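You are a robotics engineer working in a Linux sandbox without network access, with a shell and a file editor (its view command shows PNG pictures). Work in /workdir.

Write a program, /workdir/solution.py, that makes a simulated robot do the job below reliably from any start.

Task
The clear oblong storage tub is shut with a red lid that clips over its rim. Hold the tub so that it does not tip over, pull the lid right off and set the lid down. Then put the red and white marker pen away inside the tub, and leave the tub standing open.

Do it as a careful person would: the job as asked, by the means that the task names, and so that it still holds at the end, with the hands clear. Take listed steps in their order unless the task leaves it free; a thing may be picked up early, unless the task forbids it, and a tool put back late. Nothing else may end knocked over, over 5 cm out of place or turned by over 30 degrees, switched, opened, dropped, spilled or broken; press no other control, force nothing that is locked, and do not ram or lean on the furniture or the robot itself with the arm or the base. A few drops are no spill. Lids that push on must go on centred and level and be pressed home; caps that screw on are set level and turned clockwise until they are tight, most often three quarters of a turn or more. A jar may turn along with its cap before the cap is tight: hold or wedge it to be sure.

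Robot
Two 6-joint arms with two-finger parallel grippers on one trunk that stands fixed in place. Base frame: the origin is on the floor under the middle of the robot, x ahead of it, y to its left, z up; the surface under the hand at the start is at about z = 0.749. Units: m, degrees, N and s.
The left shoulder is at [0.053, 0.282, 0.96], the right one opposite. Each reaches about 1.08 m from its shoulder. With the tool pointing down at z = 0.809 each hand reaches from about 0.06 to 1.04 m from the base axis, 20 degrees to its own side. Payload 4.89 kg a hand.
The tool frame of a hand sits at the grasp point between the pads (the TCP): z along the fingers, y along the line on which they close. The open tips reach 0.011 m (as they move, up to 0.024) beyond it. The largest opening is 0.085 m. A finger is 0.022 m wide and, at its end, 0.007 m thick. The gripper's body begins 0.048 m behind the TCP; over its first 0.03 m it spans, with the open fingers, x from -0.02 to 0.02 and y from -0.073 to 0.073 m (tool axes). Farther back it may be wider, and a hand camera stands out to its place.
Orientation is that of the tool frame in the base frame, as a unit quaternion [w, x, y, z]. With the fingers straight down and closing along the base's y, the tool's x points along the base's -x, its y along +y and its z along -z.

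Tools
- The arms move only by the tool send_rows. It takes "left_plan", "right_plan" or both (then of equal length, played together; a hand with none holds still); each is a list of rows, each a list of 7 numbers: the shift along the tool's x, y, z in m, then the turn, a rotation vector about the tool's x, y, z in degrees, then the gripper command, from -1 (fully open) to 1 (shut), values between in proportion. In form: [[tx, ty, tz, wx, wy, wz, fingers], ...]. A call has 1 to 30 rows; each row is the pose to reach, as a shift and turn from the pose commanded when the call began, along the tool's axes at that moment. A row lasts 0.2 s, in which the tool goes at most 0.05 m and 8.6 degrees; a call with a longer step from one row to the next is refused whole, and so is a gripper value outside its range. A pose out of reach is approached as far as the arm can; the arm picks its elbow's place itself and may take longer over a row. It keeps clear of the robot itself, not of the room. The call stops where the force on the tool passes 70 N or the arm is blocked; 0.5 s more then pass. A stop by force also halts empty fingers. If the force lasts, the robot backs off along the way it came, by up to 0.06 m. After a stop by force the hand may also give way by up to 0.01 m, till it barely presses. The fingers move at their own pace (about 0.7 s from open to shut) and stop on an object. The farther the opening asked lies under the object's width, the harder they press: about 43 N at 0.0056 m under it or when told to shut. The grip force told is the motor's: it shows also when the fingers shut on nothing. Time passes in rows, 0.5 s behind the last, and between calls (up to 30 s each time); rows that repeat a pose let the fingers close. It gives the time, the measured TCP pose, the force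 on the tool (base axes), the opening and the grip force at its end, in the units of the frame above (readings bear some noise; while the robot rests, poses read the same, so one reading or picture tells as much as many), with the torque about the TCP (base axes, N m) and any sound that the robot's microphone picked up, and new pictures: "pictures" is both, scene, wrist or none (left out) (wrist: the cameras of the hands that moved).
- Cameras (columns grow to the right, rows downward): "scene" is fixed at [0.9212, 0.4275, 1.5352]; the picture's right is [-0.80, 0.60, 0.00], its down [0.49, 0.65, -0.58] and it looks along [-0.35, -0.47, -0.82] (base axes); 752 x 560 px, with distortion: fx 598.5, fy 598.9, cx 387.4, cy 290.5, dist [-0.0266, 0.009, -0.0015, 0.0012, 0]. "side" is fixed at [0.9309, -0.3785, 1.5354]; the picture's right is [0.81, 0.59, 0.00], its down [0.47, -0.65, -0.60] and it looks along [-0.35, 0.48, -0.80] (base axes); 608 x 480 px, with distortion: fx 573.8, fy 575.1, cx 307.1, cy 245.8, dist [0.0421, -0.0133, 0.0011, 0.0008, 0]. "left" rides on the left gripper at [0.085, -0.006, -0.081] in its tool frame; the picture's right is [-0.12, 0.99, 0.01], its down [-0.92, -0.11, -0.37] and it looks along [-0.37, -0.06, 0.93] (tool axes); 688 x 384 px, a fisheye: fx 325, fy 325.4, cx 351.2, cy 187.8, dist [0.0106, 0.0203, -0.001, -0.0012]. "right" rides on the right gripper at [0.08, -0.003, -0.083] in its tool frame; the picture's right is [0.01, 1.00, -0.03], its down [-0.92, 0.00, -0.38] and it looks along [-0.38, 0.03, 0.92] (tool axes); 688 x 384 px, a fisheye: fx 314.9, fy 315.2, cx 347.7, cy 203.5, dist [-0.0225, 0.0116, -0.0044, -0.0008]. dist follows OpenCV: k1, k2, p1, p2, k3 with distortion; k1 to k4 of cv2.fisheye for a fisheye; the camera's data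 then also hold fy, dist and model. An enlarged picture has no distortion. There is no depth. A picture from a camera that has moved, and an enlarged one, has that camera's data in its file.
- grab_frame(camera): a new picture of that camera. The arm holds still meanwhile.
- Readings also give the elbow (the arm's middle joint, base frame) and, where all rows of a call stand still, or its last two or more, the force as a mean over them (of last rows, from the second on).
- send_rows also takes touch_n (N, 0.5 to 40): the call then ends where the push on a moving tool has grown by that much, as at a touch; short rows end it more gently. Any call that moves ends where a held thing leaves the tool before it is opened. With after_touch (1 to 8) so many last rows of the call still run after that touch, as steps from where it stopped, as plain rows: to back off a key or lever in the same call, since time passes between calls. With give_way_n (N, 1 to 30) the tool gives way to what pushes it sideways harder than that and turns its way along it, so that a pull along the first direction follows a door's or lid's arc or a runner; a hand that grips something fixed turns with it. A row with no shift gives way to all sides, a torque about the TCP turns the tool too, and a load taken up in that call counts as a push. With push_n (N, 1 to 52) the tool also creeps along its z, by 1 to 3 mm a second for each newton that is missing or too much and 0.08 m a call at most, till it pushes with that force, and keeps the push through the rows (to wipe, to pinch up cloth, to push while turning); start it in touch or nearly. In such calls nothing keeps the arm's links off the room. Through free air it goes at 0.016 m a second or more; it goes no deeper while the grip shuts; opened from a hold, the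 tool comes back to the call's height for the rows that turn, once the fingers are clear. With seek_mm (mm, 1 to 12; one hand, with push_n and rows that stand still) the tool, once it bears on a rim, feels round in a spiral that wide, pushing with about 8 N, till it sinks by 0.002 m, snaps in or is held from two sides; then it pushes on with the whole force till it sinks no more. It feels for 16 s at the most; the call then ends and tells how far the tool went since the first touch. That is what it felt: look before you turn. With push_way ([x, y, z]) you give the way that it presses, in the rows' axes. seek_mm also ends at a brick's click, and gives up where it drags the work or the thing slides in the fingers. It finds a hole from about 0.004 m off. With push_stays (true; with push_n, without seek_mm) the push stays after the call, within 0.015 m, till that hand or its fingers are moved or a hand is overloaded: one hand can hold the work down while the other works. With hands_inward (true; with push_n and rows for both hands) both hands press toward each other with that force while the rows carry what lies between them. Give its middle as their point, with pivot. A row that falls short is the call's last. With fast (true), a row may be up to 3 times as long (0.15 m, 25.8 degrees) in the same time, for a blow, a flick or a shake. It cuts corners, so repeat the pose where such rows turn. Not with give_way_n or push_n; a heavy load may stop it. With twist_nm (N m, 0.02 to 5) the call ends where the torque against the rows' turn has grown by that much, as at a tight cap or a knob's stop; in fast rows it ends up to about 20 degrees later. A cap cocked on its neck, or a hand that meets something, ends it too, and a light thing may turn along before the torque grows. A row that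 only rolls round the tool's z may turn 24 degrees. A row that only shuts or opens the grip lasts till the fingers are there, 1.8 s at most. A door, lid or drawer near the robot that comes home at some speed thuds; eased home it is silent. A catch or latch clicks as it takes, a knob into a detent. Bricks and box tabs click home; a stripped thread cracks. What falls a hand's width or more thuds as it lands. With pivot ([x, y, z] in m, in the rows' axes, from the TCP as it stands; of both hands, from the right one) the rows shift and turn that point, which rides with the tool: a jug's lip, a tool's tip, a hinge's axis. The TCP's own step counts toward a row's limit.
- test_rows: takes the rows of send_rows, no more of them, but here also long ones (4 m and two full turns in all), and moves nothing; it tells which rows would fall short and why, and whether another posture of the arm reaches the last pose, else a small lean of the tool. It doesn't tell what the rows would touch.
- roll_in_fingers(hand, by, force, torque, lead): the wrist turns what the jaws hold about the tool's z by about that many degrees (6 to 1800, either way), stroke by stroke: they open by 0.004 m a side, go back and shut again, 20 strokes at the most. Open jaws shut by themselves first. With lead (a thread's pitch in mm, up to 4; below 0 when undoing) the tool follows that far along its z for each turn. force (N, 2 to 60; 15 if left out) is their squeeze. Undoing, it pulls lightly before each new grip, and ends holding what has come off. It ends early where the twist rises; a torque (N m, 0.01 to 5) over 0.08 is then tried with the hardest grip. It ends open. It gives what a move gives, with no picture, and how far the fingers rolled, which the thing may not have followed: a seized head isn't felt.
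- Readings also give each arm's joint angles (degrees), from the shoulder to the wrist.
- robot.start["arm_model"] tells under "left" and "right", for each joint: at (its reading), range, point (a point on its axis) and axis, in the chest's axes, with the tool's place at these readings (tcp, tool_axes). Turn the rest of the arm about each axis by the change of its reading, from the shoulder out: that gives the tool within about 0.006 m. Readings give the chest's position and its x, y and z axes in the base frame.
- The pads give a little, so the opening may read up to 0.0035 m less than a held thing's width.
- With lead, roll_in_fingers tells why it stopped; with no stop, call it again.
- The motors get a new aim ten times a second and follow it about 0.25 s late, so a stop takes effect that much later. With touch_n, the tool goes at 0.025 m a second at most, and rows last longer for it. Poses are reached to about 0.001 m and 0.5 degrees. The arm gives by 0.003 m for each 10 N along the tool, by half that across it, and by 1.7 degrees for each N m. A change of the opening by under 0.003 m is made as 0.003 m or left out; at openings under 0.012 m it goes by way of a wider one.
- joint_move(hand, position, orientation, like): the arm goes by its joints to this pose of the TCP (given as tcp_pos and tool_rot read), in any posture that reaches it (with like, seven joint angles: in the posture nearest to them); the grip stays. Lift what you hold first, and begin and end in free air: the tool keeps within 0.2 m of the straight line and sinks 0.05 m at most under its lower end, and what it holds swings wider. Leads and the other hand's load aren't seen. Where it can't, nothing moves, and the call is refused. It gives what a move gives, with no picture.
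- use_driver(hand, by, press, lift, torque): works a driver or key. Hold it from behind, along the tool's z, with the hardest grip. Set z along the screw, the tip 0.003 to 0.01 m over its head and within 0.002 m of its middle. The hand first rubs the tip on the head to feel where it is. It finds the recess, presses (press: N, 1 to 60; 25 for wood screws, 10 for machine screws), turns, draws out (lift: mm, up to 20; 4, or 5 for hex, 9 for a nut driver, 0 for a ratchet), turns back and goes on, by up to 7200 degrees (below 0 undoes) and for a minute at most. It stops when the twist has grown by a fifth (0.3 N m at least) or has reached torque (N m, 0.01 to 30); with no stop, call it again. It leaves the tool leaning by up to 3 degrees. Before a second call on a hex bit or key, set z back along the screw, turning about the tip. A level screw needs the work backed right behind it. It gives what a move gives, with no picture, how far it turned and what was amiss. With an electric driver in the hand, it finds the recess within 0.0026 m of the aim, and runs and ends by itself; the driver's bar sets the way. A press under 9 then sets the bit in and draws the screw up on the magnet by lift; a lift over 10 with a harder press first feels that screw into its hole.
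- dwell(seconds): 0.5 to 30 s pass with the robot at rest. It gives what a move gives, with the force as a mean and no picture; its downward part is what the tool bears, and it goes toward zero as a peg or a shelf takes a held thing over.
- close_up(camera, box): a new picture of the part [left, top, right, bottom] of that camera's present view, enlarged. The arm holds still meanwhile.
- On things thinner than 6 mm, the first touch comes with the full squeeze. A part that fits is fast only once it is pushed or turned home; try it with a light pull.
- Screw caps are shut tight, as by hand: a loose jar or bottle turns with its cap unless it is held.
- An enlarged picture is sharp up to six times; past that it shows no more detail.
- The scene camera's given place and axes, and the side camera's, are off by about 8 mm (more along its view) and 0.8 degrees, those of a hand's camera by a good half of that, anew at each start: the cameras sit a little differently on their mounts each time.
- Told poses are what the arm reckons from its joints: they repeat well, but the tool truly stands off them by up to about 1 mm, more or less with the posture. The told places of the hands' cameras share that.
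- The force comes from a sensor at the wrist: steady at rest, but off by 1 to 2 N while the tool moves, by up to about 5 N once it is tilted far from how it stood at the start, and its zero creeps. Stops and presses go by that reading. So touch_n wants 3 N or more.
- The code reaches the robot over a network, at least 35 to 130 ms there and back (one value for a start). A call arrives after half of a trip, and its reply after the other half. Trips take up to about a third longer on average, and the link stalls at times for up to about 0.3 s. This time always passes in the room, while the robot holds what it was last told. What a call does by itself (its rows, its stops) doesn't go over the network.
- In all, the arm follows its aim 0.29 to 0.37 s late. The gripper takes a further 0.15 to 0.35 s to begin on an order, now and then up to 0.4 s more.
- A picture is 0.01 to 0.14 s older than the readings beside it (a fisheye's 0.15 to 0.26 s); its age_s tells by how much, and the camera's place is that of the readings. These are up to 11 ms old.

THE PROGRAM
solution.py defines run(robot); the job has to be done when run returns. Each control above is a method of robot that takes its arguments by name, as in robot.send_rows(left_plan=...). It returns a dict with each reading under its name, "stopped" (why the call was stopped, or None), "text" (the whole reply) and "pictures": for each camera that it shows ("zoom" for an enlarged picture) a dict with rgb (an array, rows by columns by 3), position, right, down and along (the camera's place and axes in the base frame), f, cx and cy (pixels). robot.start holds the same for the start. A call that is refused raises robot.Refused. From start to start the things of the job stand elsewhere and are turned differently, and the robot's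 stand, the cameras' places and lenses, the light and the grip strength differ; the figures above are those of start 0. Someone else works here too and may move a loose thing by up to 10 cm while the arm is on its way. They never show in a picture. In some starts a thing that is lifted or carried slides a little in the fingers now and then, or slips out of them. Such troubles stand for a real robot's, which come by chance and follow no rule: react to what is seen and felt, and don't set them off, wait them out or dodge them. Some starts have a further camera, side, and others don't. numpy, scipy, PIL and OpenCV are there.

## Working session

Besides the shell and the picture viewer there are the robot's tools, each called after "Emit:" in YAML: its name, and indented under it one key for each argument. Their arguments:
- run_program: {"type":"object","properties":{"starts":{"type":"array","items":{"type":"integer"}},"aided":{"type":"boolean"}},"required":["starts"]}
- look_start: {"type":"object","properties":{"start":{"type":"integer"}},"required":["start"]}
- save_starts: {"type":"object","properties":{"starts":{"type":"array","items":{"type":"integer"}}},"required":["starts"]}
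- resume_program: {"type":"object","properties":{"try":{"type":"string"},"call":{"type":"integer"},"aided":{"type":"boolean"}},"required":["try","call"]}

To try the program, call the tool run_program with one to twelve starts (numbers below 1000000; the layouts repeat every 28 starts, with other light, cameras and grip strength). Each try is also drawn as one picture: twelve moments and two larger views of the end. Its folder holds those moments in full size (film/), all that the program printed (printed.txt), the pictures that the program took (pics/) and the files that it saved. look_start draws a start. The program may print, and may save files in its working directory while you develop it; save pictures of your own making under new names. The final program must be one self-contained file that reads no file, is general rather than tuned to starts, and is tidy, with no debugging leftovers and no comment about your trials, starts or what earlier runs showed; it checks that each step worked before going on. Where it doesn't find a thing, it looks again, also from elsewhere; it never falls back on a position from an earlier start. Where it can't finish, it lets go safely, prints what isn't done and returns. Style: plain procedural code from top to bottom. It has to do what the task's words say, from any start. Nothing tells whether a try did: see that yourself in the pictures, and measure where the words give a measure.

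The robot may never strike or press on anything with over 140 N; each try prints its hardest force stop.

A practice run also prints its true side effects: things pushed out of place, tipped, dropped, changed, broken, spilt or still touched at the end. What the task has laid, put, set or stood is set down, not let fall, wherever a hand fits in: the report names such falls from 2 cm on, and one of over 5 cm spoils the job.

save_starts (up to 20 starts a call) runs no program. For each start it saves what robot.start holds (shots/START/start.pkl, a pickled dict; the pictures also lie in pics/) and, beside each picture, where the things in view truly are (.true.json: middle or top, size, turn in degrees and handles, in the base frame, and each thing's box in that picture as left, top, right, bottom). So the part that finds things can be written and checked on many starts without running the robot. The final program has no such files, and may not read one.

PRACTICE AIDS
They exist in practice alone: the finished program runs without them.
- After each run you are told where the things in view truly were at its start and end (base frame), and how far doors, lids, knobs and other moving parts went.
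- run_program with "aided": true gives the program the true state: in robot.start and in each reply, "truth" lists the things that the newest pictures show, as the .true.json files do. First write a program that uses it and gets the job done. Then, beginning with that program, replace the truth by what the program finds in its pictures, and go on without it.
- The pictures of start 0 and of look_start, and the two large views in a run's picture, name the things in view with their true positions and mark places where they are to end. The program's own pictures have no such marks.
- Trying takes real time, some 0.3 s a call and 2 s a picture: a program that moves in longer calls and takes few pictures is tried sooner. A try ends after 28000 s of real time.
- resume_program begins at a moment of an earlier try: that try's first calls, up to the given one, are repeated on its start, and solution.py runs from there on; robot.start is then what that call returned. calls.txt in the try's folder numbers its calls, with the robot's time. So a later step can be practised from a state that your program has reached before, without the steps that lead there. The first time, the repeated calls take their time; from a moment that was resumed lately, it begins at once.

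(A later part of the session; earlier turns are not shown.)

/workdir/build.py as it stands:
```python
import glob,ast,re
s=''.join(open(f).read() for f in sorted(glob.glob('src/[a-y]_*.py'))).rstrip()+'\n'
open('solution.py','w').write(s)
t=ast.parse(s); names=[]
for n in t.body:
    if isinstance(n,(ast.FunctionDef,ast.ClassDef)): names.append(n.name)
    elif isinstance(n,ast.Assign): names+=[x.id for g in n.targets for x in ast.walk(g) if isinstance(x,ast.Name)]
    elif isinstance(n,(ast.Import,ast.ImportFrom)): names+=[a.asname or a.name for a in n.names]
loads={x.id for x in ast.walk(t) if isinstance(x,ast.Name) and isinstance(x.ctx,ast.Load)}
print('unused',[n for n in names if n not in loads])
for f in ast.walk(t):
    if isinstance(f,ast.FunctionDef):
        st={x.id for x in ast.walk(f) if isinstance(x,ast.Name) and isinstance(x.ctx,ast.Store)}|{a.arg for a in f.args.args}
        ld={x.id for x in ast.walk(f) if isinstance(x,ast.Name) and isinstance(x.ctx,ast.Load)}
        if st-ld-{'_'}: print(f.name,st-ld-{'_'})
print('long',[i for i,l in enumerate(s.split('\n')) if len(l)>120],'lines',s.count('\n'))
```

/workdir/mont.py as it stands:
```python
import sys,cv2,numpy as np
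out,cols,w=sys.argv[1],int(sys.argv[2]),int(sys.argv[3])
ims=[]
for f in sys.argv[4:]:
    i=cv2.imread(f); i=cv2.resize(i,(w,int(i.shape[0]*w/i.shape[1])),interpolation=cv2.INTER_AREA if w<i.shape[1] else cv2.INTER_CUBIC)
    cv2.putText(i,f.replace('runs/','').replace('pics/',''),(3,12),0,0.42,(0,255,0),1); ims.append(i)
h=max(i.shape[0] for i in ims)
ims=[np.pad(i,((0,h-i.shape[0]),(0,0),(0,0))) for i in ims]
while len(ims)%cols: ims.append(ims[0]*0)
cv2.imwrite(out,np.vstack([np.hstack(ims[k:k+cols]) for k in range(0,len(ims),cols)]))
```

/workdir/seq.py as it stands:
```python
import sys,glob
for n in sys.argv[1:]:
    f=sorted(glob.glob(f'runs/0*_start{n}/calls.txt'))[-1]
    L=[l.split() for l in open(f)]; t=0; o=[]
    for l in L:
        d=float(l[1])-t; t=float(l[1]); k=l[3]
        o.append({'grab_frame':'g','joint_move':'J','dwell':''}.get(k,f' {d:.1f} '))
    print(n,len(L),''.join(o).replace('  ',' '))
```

Emit:
run_program:
  starts: [159,160,161,162,163,164,165,166,167]

```text
start 159: the program ran to its end; ended at 166 s after 84 calls; force stops 0; side effects: none; picture: runs/061_start159/film.png
truly, at the start (base frame, m): trimmings tub middle [0.874, 0.037, 0.77], turned -52.0 degrees; marker pen middle [0.761, -0.053, 0.749], turned 148.0 degrees; small spray bottle trigger middle [0.721, -0.278, 0.92], turned to -0.0 degrees (shut 0.0, open 20.0); small spray bottle middle [0.732, -0.306, 0.852], turned -70.0 degrees; box lid middle [0.87, -0.249, 0.836], turned -110.0 degrees; hand vacuum power button middle [0.513, -0.57, 0.892], slid to -0.0 (shut 0.0, open 0.002); gift box middle [0.87, -0.249, 0.788], turned -110.0 degrees; hand vacuum middle [0.569, -0.512, 0.816], turned -134.0 degrees; kitchen scale tare button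 middle [0.751, -0.523, 0.759], slid to -0.0 (shut 0.0, open 0.002); lid middle [0.874, 0.037, 0.799], turned -52.0 degrees; ink pad lid middle [0.678, -0.618, 0.756], turned to -0.0 degrees (shut 0.0, open 178.0); kitchen scale middle [0.845, -0.561, 0.749], turned -145.0 degrees; ink pad middle [0.68, -0.62, 0.747], turned -141.0 degrees; sequin dish middle [0.953, -0.427, 0.763], turned -138.0 degrees
truly, at the end (base frame, m): trimmings tub middle [0.873, 0.035, 0.77], turned -51.0 degrees; marker pen middle [0.876, 0.035, 0.753], turned 129.0 degrees; hand vacuum power button middle [0.513, -0.57, 0.892], slid to -0.0 (shut 0.0, open 0.002); hand vacuum middle [0.569, -0.512, 0.816], turned -134.0 degrees; small spray bottle trigger middle [0.721, -0.278, 0.92], turned to -0.0 degrees (shut 0.0, open 20.0)
truly, parts that move: small spray bottle trigger turns from 0 (shut) to 20 (open) degrees: -0 at the start, -0 to -0 on the way, -0 at the end; hand vacuum power button slides from 0 (shut) to 2 (open) mm: -0 at the start, -0 to -0 on the way, -0 at the end; kitchen scale tare button slides from 0 (shut) to 2 (open) mm: -0 at the start, -0 to -0 on the way, -0 at the end; ink pad lid turns from 0 (shut) to 178 (open) degrees: -0 at the start, -0 to -0 on the way, -0 at the end; glue gun trigger slides from 0 (shut) to 11 (open) mm: -0 at the start, -0 to -0 on the way, -0 at the end
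The lid lies on the table, and the pen is inside the open tub.

start 160: the program ran to its end; ended at 212 s after 113 calls; force stops 0; side effects: none; picture: runs/061_start160/film.png
truly, at the start (base frame, m): trimmings tub middle [0.87, 0.081, 0.789], turned -66.0 degrees; marker pen middle [0.588, -0.135, 0.767], turned -69.0 degrees; small spray bottle trigger middle [0.746, -0.285, 0.939], turned to -0.0 degrees (shut 0.0, open 20.0); small spray bottle middle [0.761, -0.312, 0.871], turned -62.0 degrees; hand vacuum power button middle [0.52, -0.545, 0.91], slid to -0.0 (shut 0.0, open 0.002); lid middle [0.87, 0.081, 0.818], turned -66.0 degrees; hand vacuum middle [0.582, -0.493, 0.834], turned -140.0 degrees; box lid middle [0.871, -0.199, 0.851], turned -110.0 degrees
truly, at the end (base frame, m): trimmings tub middle [0.869, 0.081, 0.789], turned -66.0 degrees; marker pen middle [0.871, 0.081, 0.771], turned 115.0 degrees; hand vacuum power button middle [0.52, -0.545, 0.91], slid to -0.0 (shut 0.0, open 0.002); hand vacuum middle [0.582, -0.493, 0.834], turned -140.0 degrees; lid middle [0.581, -0.335, 0.772], turned -131.0 degrees; small spray bottle trigger middle [0.746, -0.285, 0.939], turned to -0.0 degrees (shut 0.0, open 20.0)
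truly, parts that move: small spray bottle trigger turns from 0 (shut) to 20 (open) degrees: -0 at the start, -0 to -0 on the way, -0 at the end; hand vacuum power button slides from 0 (shut) to 2 (open) mm: -0 at the start, -0 to -0 on the way, -0 at the end; kitchen scale tare button slides from 0 (shut) to 2 (open) mm: -0 at the start, -0 to -0 on the way, -0 at the end; ink pad lid turns from 0 (shut) to 178 (open) degrees: -0 at the start, -0 to -0 on the way, -0 at the end; top pedestal drawer slides from 0 (shut) to 455 (open) mm: 0 at the start, 0 to 0 on the way, 0 at the end
The lid lies on the table, and the pen is inside the open tub.

start 161: the program ran to its end; ended at 213 s after 107 calls; force stops 0; side effects: none; picture: runs/061_start161/film.png
truly, at the start (base frame, m): trimmings tub middle [0.85, 0.185, 0.778], turned -54.0 degrees; marker pen middle [0.743, -0.159, 0.757], turned -146.0 degrees; small spray bottle trigger middle [0.783, -0.239, 0.928], turned to -0.0 degrees (shut 0.0, open 20.0); hand vacuum power button middle [0.606, -0.489, 0.9], slid to -0.0 (shut 0.0, open 0.002); small spray bottle middle [0.812, -0.25, 0.86], turned -20.0 degrees; hand vacuum middle [0.628, -0.411, 0.824], turned -106.0 degrees; kitchen scale tare button middle [0.822, -0.392, 0.767], slid to -0.0 (shut 0.0, open 0.002); box lid middle [0.935, -0.098, 0.838], turned -164.0 degrees
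truly, at the end (base frame, m): trimmings tub middle [0.851, 0.185, 0.778], turned -54.0 degrees; marker pen middle [0.852, 0.185, 0.761], turned 125.0 degrees; hand vacuum power button middle [0.606, -0.489, 0.9], slid to -0.0 (shut 0.0, open 0.002); hand vacuum middle [0.628, -0.411, 0.824], turned -106.0 degrees
truly, parts that move: small spray bottle trigger turns from 0 (shut) to 20 (open) degrees: -0 at the start, -0 to -0 on the way, -0 at the end; hand vacuum power button slides from 0 (shut) to 2 (open) mm: -0 at the start, -0 to -0 on the way, -0 at the end; kitchen scale tare button slides from 0 (shut) to 2 (open) mm: -0 at the start, -0 to -0 on the way, -0 at the end; top pedestal drawer slides from 0 (shut) to 455 (open) mm: 0 at the start, 0 to 0 on the way, 0 at the end
The lid lies on the table, and the pen is inside the open tub.

start 162: the program ran to its end; ended at 171 s after 86 calls; force stops 0; side effects: none; picture: runs/061_start162/film.png
truly, at the start (base frame, m): trimmings tub middle [0.889, 0.055, 0.782], turned -51.0 degrees; marker pen middle [0.821, -0.125, 0.761], turned -175.0 degrees; small spray bottle trigger middle [0.761, -0.318, 0.932], turned to -0.0 degrees (shut 0.0, open 20.0); small spray bottle middle [0.791, -0.321, 0.865], turned -6.0 degrees; hand vacuum power button middle [0.557, -0.579, 0.904], slid to -0.0 (shut 0.0, open 0.002); hand vacuum middle [0.595, -0.508, 0.828], turned -118.0 degrees
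truly, at the end (base frame, m): trimmings tub middle [0.889, 0.055, 0.783], turned -51.0 degrees; marker pen middle [0.891, 0.055, 0.765], turned 130.0 degrees; hand vacuum power button middle [0.557, -0.579, 0.904], slid to -0.0 (shut 0.0, open 0.002); hand vacuum middle [0.595, -0.508, 0.828], turned -118.0 degrees; small spray bottle trigger middle [0.761, -0.318, 0.932], turned to -0.0 degrees (shut 0.0, open 20.0)
truly, parts that move: small spray bottle trigger turns from 0 (shut) to 20 (open) degrees: -0 at the start, -0 to -0 on the way, -0 at the end; hand vacuum power button slides from 0 (shut) to 2 (open) mm: -0 at the start, -0 to -0 on the way, -0 at the end; kitchen scale tare button slides from 0 (shut) to 2 (open) mm: -0 at the start, -0 to -0 on the way, -0 at the end; top pedestal drawer slides from 0 (shut) to 455 (open) mm: 0 at the start, 0 to 0 on the way, 0 at the end; glue gun trigger slides from 0 (shut) to 11 (open) mm: -0 at the start, -0 to -0 on the way, -0 at the end
The lid lies on the table, and the pen is inside the open tub.

start 163: the program ran to its end; ended at 168 s after 86 calls; force stops 0; side effects: none; picture: runs/061_start163/film.png
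truly, at the start (base frame, m): trimmings tub middle [0.527, 0.623, 0.779], turned 9.0 degrees; marker pen middle [0.552, 0.303, 0.757], turned -14.0 degrees; lid middle [0.527, 0.623, 0.808], turned 9.0 degrees; small spray bottle trigger middle [0.68, 0.298, 0.929], turned to -0.0 degrees (shut 0.0, open 20.0); hand vacuum power button middle [0.725, -0.069, 0.9], slid to -0.0 (shut 0.0, open 0.002); box lid middle [0.746, 0.437, 0.841], turned -140.0 degrees
truly, at the end (base frame, m): trimmings tub middle [0.528, 0.621, 0.779], turned 9.0 degrees; marker pen middle [0.528, 0.621, 0.761], turned 9.0 degrees; small spray bottle trigger middle [0.68, 0.298, 0.929], turned to -0.0 degrees (shut 0.0, open 20.0); lid middle [0.539, 0.184, 0.762], turned -5.0 degrees; small spray bottle middle [0.7, 0.275, 0.861], turned -49.0 degrees; box lid middle [0.746, 0.437, 0.841], turned -140.0 degrees
truly, parts that move: small spray bottle trigger turns from 0 (shut) to 20 (open) degrees: -0 at the start, -0 to -0 on the way, -0 at the end; hand vacuum power button slides from 0 (shut) to 2 (open) mm: -0 at the start, -0 to -0 on the way, -0 at the end; top pedestal drawer slides from 0 (shut) to 455 (open) mm: 0 at the start, 0 to 0 on the way, 0 at the end; ink pad lid turns from 0 (shut) to 178 (open) degrees: -0 at the start, -0 to -0 on the way, -0 at the end; glue gun power key slides from 0 (shut) to 2 (open) mm: -0 at the start, -0 to -0 on the way, -0 at the end
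The lid lies on the table, and the pen is inside the open tub.

start 164: the program ran to its end; ended at 167 s after 84 calls; force stops 0; side effects: none; picture: runs/061_start164/film.png
truly, at the start (base frame, m): trimmings tub middle [0.827, 0.13, 0.782], turned -56.0 degrees; marker pen middle [0.588, -0.116, 0.761], turned -41.0 degrees; small spray bottle trigger middle [0.769, -0.26, 0.932], turned to -0.0 degrees (shut 0.0, open 20.0); small spray bottle middle [0.781, -0.288, 0.864], turned -66.0 degrees; box lid middle [0.862, -0.173, 0.849], turned -154.0 degrees; gift box middle [0.862, -0.173, 0.8], turned -154.0 degrees; lid middle [0.827, 0.13, 0.811], turned -56.0 degrees; hand vacuum power button middle [0.529, -0.509, 0.904], slid to -0.0 (shut 0.0, open 0.002); hand vacuum middle [0.574, -0.443, 0.828], turned -124.0 degrees
truly, at the end (base frame, m): trimmings tub middle [0.828, 0.13, 0.782], turned -55.0 degrees; marker pen middle [0.827, 0.129, 0.765], turned -55.0 degrees; hand vacuum power button middle [0.529, -0.509, 0.904], slid to -0.0 (shut 0.0, open 0.002); hand vacuum middle [0.574, -0.443, 0.828], turned -124.0 degrees; lid middle [0.504, -0.254, 0.765], turned -121.0 degrees; small spray bottle trigger middle [0.769, -0.26, 0.932], turned to -0.0 degrees (shut 0.0, open 20.0)
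truly, parts that move: small spray bottle trigger turns from 0 (shut) to 20 (open) degrees: -0 at the start, -0 to -0 on the way, -0 at the end; hand vacuum power button slides from 0 (shut) to 2 (open) mm: -0 at the start, -0 to -0 on the way, -0 at the end; top pedestal drawer slides from 0 (shut) to 455 (open) mm: 0 at the start, 0 to 0 on the way, 0 at the end; ink pad lid turns from 0 (shut) to 178 (open) degrees: -0 at the start, -0 to -0 on the way, -0 at the end; kitchen scale tare button slides from 0 (shut) to 2 (open) mm: -0 at the start, -0 to -0 on the way, -0 at the end
The lid lies on the table, and the pen is inside the open tub.

start 165: the program ran to its end; ended at 175 s after 86 calls; force stops 0; side effects: none; picture: runs/061_start165/film.png
truly, at the start (base frame, m): trimmings tub middle [0.853, 0.193, 0.79], turned -43.0 degrees; marker pen middle [0.735, 0.052, 0.768], turned -68.0 degrees; small spray bottle trigger middle [0.757, -0.148, 0.94], turned to -0.0 degrees (shut 0.0, open 20.0); small spray bottle middle [0.775, -0.173, 0.872], turned -55.0 degrees; hand vacuum power button middle [0.56, -0.459, 0.911], slid to -0.0 (shut 0.0, open 0.002); lid middle [0.853, 0.193, 0.819], turned -43.0 degrees; hand vacuum middle [0.613, -0.398, 0.835], turned -131.0 degrees; box lid middle [0.917, -0.097, 0.856], turned -141.0 degrees
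truly, at the end (base frame, m): trimmings tub middle [0.853, 0.191, 0.79], turned -43.0 degrees; marker pen middle [0.852, 0.19, 0.772], turned -43.0 degrees; hand vacuum power button middle [0.56, -0.459, 0.911], slid to -0.0 (shut 0.0, open 0.002); hand vacuum middle [0.613, -0.398, 0.835], turned -131.0 degrees; packing card middle [0.632, -0.586, 0.76], turned -134.0 degrees
truly, parts that move: small spray bottle trigger turns from 0 (shut) to 20 (open) degrees: -0 at the start, -0 to -0 on the way, -0 at the end; hand vacuum power button slides from 0 (shut) to 2 (open) mm: -0 at the start, -0 to -0 on the way, -0 at the end; top pedestal drawer slides from 0 (shut) to 455 (open) mm: 0 at the start, 0 to 0 on the way, 0 at the end; kitchen scale tare button slides from 0 (shut) to 2 (open) mm: -0 at the start, -0 to -0 on the way, -0 at the end; glue gun trigger slides from 0 (shut) to 11 (open) mm: -0 at the start, -0 to -0 on the way, -0 at the end; glue gun power key slides from 0 (shut) to 2 (open) mm: -0 at the start, -0 to -0 on the way, -0 at the end
The lid lies on the table, and the pen is inside the open tub.

start 166: the program ran to its end; ended at 181 s after 98 calls; force stops 0; side effects: none; picture: runs/061_start166/film.png
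truly, at the start (base frame, m): trimmings tub middle [0.836, 0.171, 0.776], turned -48.0 degrees; marker pen middle [0.805, -0.001, 0.755], turned -69.0 degrees; small spray bottle trigger middle [0.79, -0.245, 0.926], turned to -0.0 degrees (shut 0.0, open 20.0); small spray bottle middle [0.81, -0.268, 0.858], turned -49.0 degrees; lid middle [0.836, 0.171, 0.805], turned -48.0 degrees
truly, at the end (base frame, m): trimmings tub middle [0.836, 0.172, 0.776], turned -47.0 degrees; marker pen middle [0.836, 0.171, 0.759], turned -47.0 degrees; hand vacuum power button middle [0.6, -0.516, 0.898], slid to -0.0 (shut 0.0, open 0.002); hand vacuum middle [0.651, -0.454, 0.821], turned -129.0 degrees
truly, parts that move: small spray bottle trigger turns from 0 (shut) to 20 (open) degrees: -0 at the start, -0 to -0 on the way, -0 at the end; hand vacuum power button slides from 0 (shut) to 2 (open) mm: -0 at the start, -0 to -0 on the way, -0 at the end; top pedestal drawer slides from 0 (shut) to 455 (open) mm: 0 at the start, 0 to 0 on the way, 0 at the end; ink pad lid turns from 0 (shut) to 178 (open) degrees: -0 at the start, -0 to -0 on the way, -0 at the end
The lid lies on the table, and the pen is inside the open tub.

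start 167: the program ran to its end; ended at 168 s after 85 calls; force stops 0; side effects: none; picture: runs/061_start167/film.png
truly, at the start (base frame, m): trimmings tub middle [0.544, 0.635, 0.779], turned -20.0 degrees; marker pen middle [0.679, 0.53, 0.758], turned 81.0 degrees; hand vacuum power button middle [0.735, -0.066, 0.901], slid to -0.0 (shut 0.0, open 0.002); hand vacuum middle [0.741, 0.014, 0.825], turned -95.0 degrees; small spray bottle trigger middle [0.746, 0.267, 0.929], turned to -0.0 degrees (shut 0.0, open 20.0); lid middle [0.544, 0.635, 0.808], turned -20.0 degrees; small spray bottle middle [0.776, 0.272, 0.861], turned 11.0 degrees; ink pad lid middle [0.874, 0.027, 0.765], turned to -0.0 degrees (shut 0.0, open 178.0); kitchen scale tare button middle [0.856, 0.145, 0.768], slid to -0.0 (shut 0.0, open 0.002); ink pad middle [0.876, 0.027, 0.756], turned -95.0 degrees
truly, at the end (base frame, m): trimmings tub middle [0.544, 0.634, 0.779], turned -20.0 degrees; marker pen middle [0.546, 0.635, 0.762], turned 160.0 degrees; lid middle [0.556, 0.358, 0.762], turned -5.0 degrees; small spray bottle trigger middle [0.746, 0.267, 0.929], turned to -0.0 degrees (shut 0.0, open 20.0)
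truly, parts that move: hand vacuum power button slides from 0 (shut) to 2 (open) mm: -0 at the start, -0 to -0 on the way, -0 at the end; small spray bottle trigger turns from 0 (shut) to 20 (open) degrees: -0 at the start, -0 to -0 on the way, -0 at the end; ink pad lid turns from 0 (shut) to 178 (open) degrees: -0 at the start, -0 to -0 on the way, -0 at the end; kitchen scale tare button slides from 0 (shut) to 2 (open) mm: -0 at the start, -0 to -0 on the way, -0 at the end; top pedestal drawer slides from 0 (shut) to 455 (open) mm: 0 at the start, 0 to 0 on the way, 0 at the end; glue gun power key slides from 0 (shut) to 2 (open) mm: -0 at the start, -0 to -0 on the way, -0 at the end
The lid lies on the table, and the pen is inside the open tub.
```

```bash
cd /workdir && python seq.py $(seq 150 167) | sed 's/gg*JJgJgJgJ [0-9.]* g [0-9.]* g [0-9.]* g [0-9.]* Jg[ 0-9.]*J [0-9. ]*/... /'; python mont.py m0.png 5 330 $(for n in $(seq 150 167); do ls runs/06[01]_start$n/film/11_*; done)
```

```text
150 130 ... g 6.9 3.1 3.3 1.7 2.1 JgJ 1.5 1.7 3.1 2.1 JgJgJgJgJgJ 2.3 g 3.5 g 2.0 6.7 2.7 g 6.7 2.3 5.1 2.3 3.1 2.1 JgJgJgJ 2.5 g 2.7 1.9 JgJgJgJ 2.7 g 3.5 g 2.0 6.7 3.9 g 4.1 4.5 2.3 2.1 2.1 JgJgJgJ
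151 99 ... g 8.4 3.2 4.0 2.5 3.2 2.1 2.0 JgJ 1.7 3.1 2.1 JgJgJgJ 2.5 g 2.7 1.9 JgJgJgJ 2.4 g 3.5 g 2.0 6.7 3.1 g 4.1 4.6 6.7 2.9 2.0 JgJgJgJ
152 100 ... g 7.4 4.4 2.1 3.3 2.1 1.9 JgJ 1.5 1.7 3.1 2.1 JgJgJgJ 2.5 g 2.7 2.3 JgJgJgJ 2.5 g 3.5 g 1.9 6.8 6.5 g 4.1 4.5 2.1 2.9 2.3 JgJgJgJ
153 122 ... g 7.6 2.1 4.2 2.0 3.3 2.0 1.9 JgJ 1.5 1.5 3.0 2.1 JgJgJgJ 2.8 g 3.1 2.1 JgJgJgJ 3.5 g 3.5 g 1.8 6.7 2.3 5.1 2.2 2.9 2.2 JgJgJgJ 2.4 g 3.5 g 1.9 5.2 g 4.1 4.6 2.3 2.9 2.1 JgJgJgJ
154 90 ... gggg 6.5 4.3 2.1 3.3 2.2 1.9 JgJ 1.6 1.7 3.2 2.1 JgJgJgJ 2.5 g 3.5 g 2.0 6.8 5.4 g 4.2 4.6 2.4 2.5 2.3 JgJgJgJ
155 85 ... g 7.3 4.2 2.1 3.3 2.1 2.3 JgJ 1.9 1.8 3.1 2.1 JgJgJgJ 2.5 g 3.6 g 1.9 6.8 3.1 g 4.1 4.7 6.7 2.9 1.9 JgJgJgJ
156 86 ... g 8.1 1.5 4.2 2.1 3.3 2.2 2.1 JgJ 3.2 1.7 3.1 2.1 JgJgJgJ 2.5 g 3.6 g 1.9 6.8 2.1 g 4.2 4.4 2.3 2.7 2.1 JgJgJgJ
157 106 ... g 7.0 4.2 2.1 3.1 2.1 2.3 JgJ 1.8 3.1 2.1 JgJgJgJ 2.9 g 4.1 g 2.0 8.0 3.9 5.3 2.3 3.1 2.5 JgJgJgJ 2.3 g 3.6 g 1.9 6.8 6.7 1.3 g 4.1 4.6 2.1 2.9 2.1 JgJgJgJ
158 86 ... g 8.2 3.7 4.2 2.1 3.1 2.2 2.3 JgJ 2.0 1.9 3.1 2.1 JgJgJgJ 2.5 g 3.5 g 2.0 6.8 4.5 g 4.2 4.6 5.7 3.0 2.1 JgJgJgJ
159 84 ... g 7.4 4.3 2.2 3.3 2.2 2.4 JgJ 2.7 1.7 3.2 2.1 JgJgJgJ 2.6 g 3.6 g 2.0 5.8 g 4.2 4.6 2.2 3.1 2.3 JgJgJgJ
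160 113 ... gggg 8.5 2.2 3.1 3.0 1.7 2.0 JgJ 1.7 3.0 2.1 JgJgJgJgJgJ 2.4 g 3.5 g 1.8 6.8 1.7 2.5 2.3 JgJgJgJ 2.5 g 3.5 g 1.9 6.7 1.1 g 4.1 4.7 2.2 2.8 2.7 JgJgJgJ
161 107 ... g 7.6 2.0 3.2 2.1 3.2 1.9 2.0 JgJ 1.6 1.7 3.2 2.1 JgJgJgJgJgJ 3.1 g 3.4 2.0 JgJgJgJ 3.4 g 3.6 g 2.0 6.9 5.0 g 4.2 5.0 2.4 2.7 2.2 JgJgJgJ
162 86 ... g 8.1 1.6 3.7 2.3 3.1 2.0 2.0 JgJ 2.1 1.8 3.1 2.2 JgJgJgJ 2.8 g 3.6 g 2.0 6.8 1.8 g 4.3 4.5 2.4 2.8 2.2 JgJgJgJ
163 86 ... g 7.0 1.5 3.9 2.1 3.3 2.0 1.9 JgJ 2.9 1.7 2.5 2.0 JgJgJgJ 2.5 g 3.5 g 1.9 6.8 2.1 g 4.1 4.4 2.3 2.8 2.1 JgJgJgJ
164 84 ... g 8.2 3.1 4.1 2.2 3.1 2.1 2.1 JgJ 2.0 3.1 2.1 JgJgJgJ 2.5 g 3.5 g 2.0 6.7 2.1 g 4.2 4.7 2.3 3.0 2.3 JgJgJgJ
165 86 ... gg 7.7 1.5 4.2 2.1 3.4 2.1 2.4 JgJ 2.4 1.8 3.1 2.2 JgJgJgJ 2.5 g 3.6 g 2.2 6.4 g 4.2 4.6 2.4 2.7 2.0 JgJgJgJ
166 98 ... gg 6.8 4.2 2.1 3.3 2.0 2.1 JgJ 1.7 3.1 2.1 JgJgJgJ 2.5 g 2.5 1.9 JgJgJgJ 2.4 g 3.6 g 1.9 5.8 g 4.1 5.0 2.1 2.8 2.3 JgJgJgJ
167 85 ... g 6.2 4.1 2.0 3.3 2.0 1.9 JgJ 3.1 1.6 2.5 2.0 JgJgJgJ 3.3 g 3.6 g 1.9 6.8 2.0 g 4.1 4.3 2.1 2.6 2.1 JgJgJgJ
```

View /workdir/m0.png

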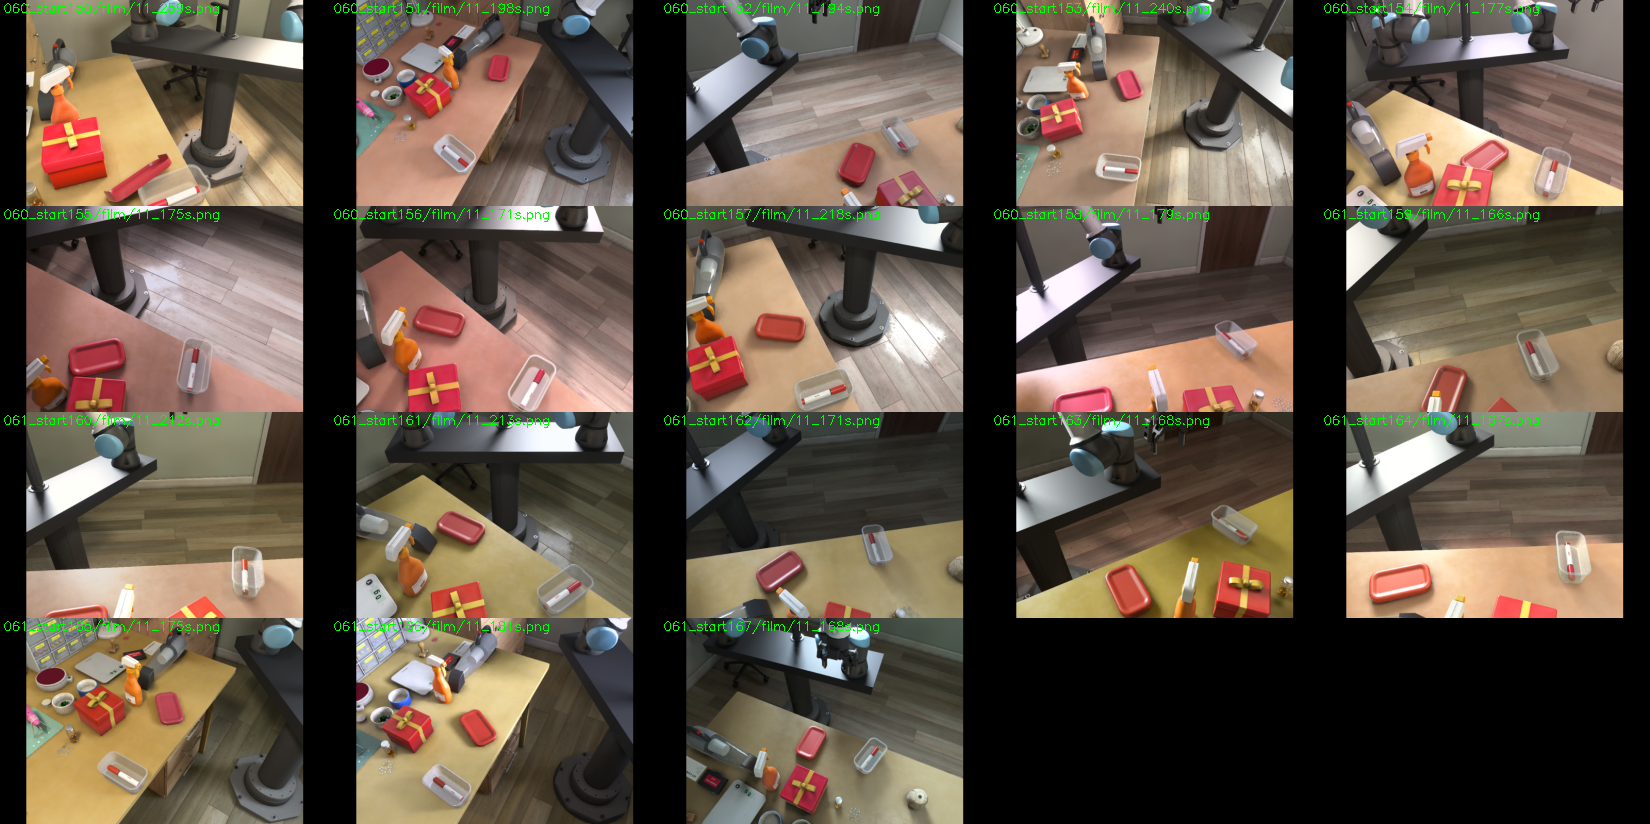

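View /workdir/runs/060_start150/film.png

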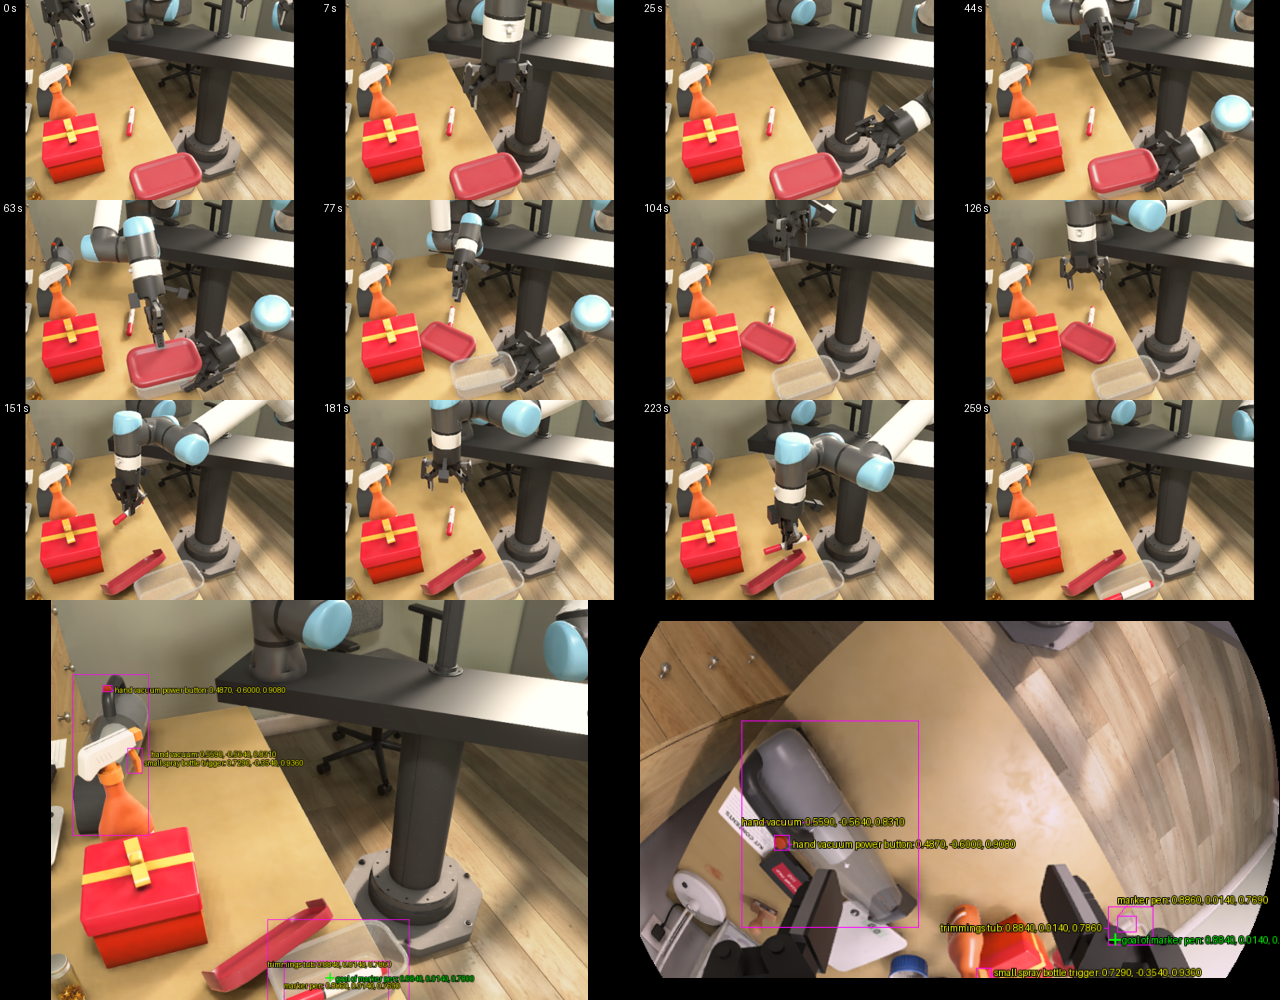

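```bash
cd /workdir && grep -H "move_lid/set_jaws" runs/*/trace.txt | awk '{split($1,a,"/"); for(i=1;i<=NF;i++) if($i=="w" && $(i+1)<0.03) printf "%s:%s ", a[2], $(i+1)}'; echo; for n in 150 160 161; do echo $n $(awk '{print $1,$2-t,substr($4,1,4); t=$2}' runs/06*_start$n/calls.txt | sed -n 34,42p | tr '\n' ';'); done; ls runs/050_start133/pics | grep png | sed -n 14,19p | tr '\n' ' '; cat > solution.py <<'E'
def run(robot):
    s=robot.start
    print(s['t'],s.get('stopped'),s['right_tcp_pos'],s['right_width'],s['right_force'])
E
```

```text
020_start10:0.0124 020_start28:0.0148 020_start28:0.0 020_start28:0.0 020_start31:0.0124 021_start28:0.0148 021_start32:0.0 021_start32:0.0135 021_start35:0.0221 025_start62:0.0152 025_start63:0.012 025_start64:0.0204 025_start68:0.0168 025_start68:0.0168 026_start62:0.0156 026_start68:0.0164 026_start89:0.0122 
150 34 5.3 send;35 0.1 grab;36 6.9 send;37 3.1 send;38 3.3 send;39 1.7 send;40 2.1 send;41 3 join;42 1 dwel;
160 34 5.3 send;35 0 grab;36 0.4 grab;37 0.3 grab;38 0.2 grab;39 8.5 send;40 2.2 send;41 3.1 send;42 3 send;
161 34 5.4 send;35 0.1 grab;36 7.6 send;37 2 send;38 3.2 send;39 2.1 send;40 3.2 send;41 1.9 send;42 2 send;
045_scene.png 056_right.png 067_left.png 071_left.png 075_left.png 078_left.png 
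```

```bash
cd /workdir && python build.py && wc -l solution.py && ls src && cat src/h_pinch.py
```

```text
unused ['run']
long [] lines 1315
1315 solution.py
a_head.py
b_arm.py
c_cam.py
d_find.py
e_map.py
f_tub.py
g_lid.py
h_pinch.py
i_pen.py
y_run.py
z_dev.py
zz_plan.py
# ---------------------------------------------------------------- working from above

def view_from_above(job, place, turn):
    facing = heading(bearing(job.table.edge[:3, 0]) + turn)
    return look_down(job, job.holder, on_table(job, place, 0), 0.42, facing)


def locate_tub(job):
    """Measure where the open tub stands. A poor sighting counts only once other sides have given no better one."""
    best = 0.0, None
    for turn, reach, enough in (0, 0.12, 0.75), (50, 0.12, 0.7), (-50, 0.12, 0.6), (25, 0.35, 0.6), (-25, 0.35, 0):
        rating, tub = sight(view_from_above(job, job.tub[:3, 3], turn), "tub", job.tub[:3, 3], reach)
        if tub is not None and depth_of(job, tub[:3, 3]) > 0.02:
            best = max(best, (rating, tub), key=itemgetter(0))
        if best[0] > enough:
            job.tub = facing_away(job, best[1])
            return
    raise Setback("the open tub was not seen standing on the table")


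def locate(job, thing, pose):
    """Measure the place, height and slope of lid or pen from two sides, searching for it if it has gone."""
    lowest, reach, rolls, free = {"pen": (PEN_RADIUS, 0.25, [0], (0, 1, 2, 4, 5)),
                                  "lid": (LID_FLAPS, 0.12, [0, 70, -70], range(6))}[thing]
    for turn in (0, 40, -40, 20):
        views = [view_from_above(job, pose[:3, 3], turn + aside) for aside in (45, -45)]
        guesses = [guess for view, rise in product(views, (0, 0.03, 0.06))
                   for _, guess in spot(view, thing, on_table(job, pose[:3, 3], lowest + rise), reach)]
        fits = [fit(views, thing, stepped(guess, np.array([0, 0, 0, roll, 0, 0])), free)
                for guess, roll in product(guesses, rolls)]
        for fitted, _, share in sorted(fits, key=itemgetter(2), reverse=True):
            if share > 0.55 and -0.005 < fitted[2, 3] - job.tub[2, 3] < TUB_HEIGHT + 0.03:
                return fitted
        if turn:
            pose = search(job, thing, job.tub[2, 3] + lowest, [job.holder])
    raise Setback(f"the {thing} was not seen clearly")


def over_open_table(job, pose):
    """A pose shifted square to the table's edge till it is over the open strip along that edge."""
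    return shifted(pose, (OPEN_DEPTH - depth_of(job, pose[:3, 3])) * job.table.edge[:3, 0])


def pinch_way(job, bar, end, pitch, roll, shift):
    """The way to pinch a bar (the pen or a rim) with the fingertips: over open table, just above it, and at it.

    The camera points to one end. The hand leans along and across the bar, and grips it off its middle by the shift.
    """
    centre, along = to_base(bar, shift * AHEAD), end * level(bar[:3, 0])
    grip = aimed(centre + 0.015 * UP, -UP, along)
    grip = turned(turned(grip, centre, np.cross(UP, along), pitch), centre, along, roll)
    grip = shifted(grip, -(np.abs(np.sin(np.radians([pitch, roll]))) @ [0.011, 0.02]) * grip[:3, 2])
    hover = shifted(grip, 0.03 * grip[:3, 2] / grip[2, 2])
    return [over_open_table(job, shifted(hover, 0.09 * UP)), hover, grip]


def plain_pinches(job):
    """The holder's pinches, as hand, end, pitch, roll and shift, that also fit into the tub."""
    return list(product([job.holder], (1, -1), range(-20, 21, 5), range(-10, 11, 5), [0]))


def plan_pinch(job, bar, others=(), obstacles=(), toll=lambda choice: 0):
    """Of the plain pinches and the others, the one with most room, least lean and least toll for what follows.

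    After a miss the other end is preferred, which gives the camera another view.
    """
    def cost(hand, end, pitch, roll, shift):
        lean = 0.00015 * abs(pitch) + 0.00003 * roll ** 2 + 0.06 * abs(shift)
        return lean + 0.001 * (end != job.next_end) + 0.002 * (hand != job.holder)

    def room(hand, *pinch):
        least = min(clearance(job, hand, pinch_way(job, bar, *pinch), *obstacles), AMPLE_ROOM)
        return least - toll((hand, *pinch)) if least > -np.inf else least

    return best_choice([*plain_pinches(job), *others], cost, room, "reach down to a loose thing")


def hover_over(job, hand, way):
    swing_to(job, hand, way[0])
    job.jaws[hand] = AJAR
    travel(job, hand, way[1], stride=0.015)


def reach_down(job, hand, way):
    """Feel the way down to a pinch. Tells whether the fingers got deep enough."""
    move(job, hand, *way[1:], stride=0.003, touch_n=4)
    return gap(tool_pose(job, hand), way[-1])[0] < 0.012


def rise_open(job, hand):
    """Take a hand up, out from under any overhang, and open it so that its camera has a free view."""
    here = tool_pose(job, hand)
    height = here[2, 3] - job.tub[2, 3]
    safe = TUB_HEIGHT + 0.04 if beyond(job.tub, TUB_HALF, here[:3, 3]) < 0.08 else 0.06
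    move(job, hand, shifted(here, max(safe - height, 0) * UP),
         over_open_table(job, shifted(here, (0.15 - height) * UP)), stride=0.015)
    set_jaws(job, hand, FULLY_OPEN)


def move_lid(job):
    """Pinch the loose lid by the long rim that is higher, or else farther from the tub, and lay it on bare table."""
    def handiness(point):
        return to_base(job.lid, point)[2] + 0.2 * beyond(job.tub, TUB_HALF, to_base(job.lid, point))

    to_rim = max(([0, side * (LID_HALF[1] - LID_RIM / 2), LID_HEIGHT - 0.002] for side in (1, -1)), key=handiness)
    rim = aimed(to_base(job.lid, to_rim), UP, job.lid[:3, 0])
    hand, *pinch = plan_pinch(job, rim)
    way = pinch_way(job, rim, *pinch)
    hover_over(job, hand, way)
    if reach_down(job, hand, way):
        set_jaws(job, hand, 0)
    if holds(job, hand):
        grip = tool_pose(job, hand)
        in_hand = np.linalg.inv(grip) @ shifted(rim, -rim[:3, :3] @ to_rim)

        def laying(lid):
            lid = lid if lid[:3, 0] @ rim[:3, 0] > 0 else turned(lid, lid[:3, 3], UP, 180)
            return shifted(lid @ np.linalg.inv(in_hand), -0.01 * UP)

        down = laying(plan_lid_spot(job, lambda lid: clearance(job, hand, [grip, laying(lid)])))
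        if move(job, hand, *skimming(job, [grip, down], np.linalg.inv(grip) @ job.lid, LID_HALF), stride=0.016):
            move(job, hand, down, stride=0.003, touch_n=4)
        job.lid = tool_pose(job, hand) @ in_hand
        set_jaws(job, hand, AJAR)
    rise_open(job, hand)


def settle_lid(job):
    """See to it that the lid rests on the table alone."""
    for _ in range(TRIES):
        job.lid = locate(job, "lid", job.lid)
        rim = footprint(job.lid, LID_HALF)
        flat, on_edge = rim[:, 2].max() < job.tub[2, 3] + LID_FLAPS + 0.014, abs(job.lid[2, 2]) < 0.15
        if flat or (on_edge and beyond(job.tub, TUB_HALF, rim).min() > 0.005):
            return
        move_lid(job)
    raise Setback("the lid does not lie flat on the table")
```

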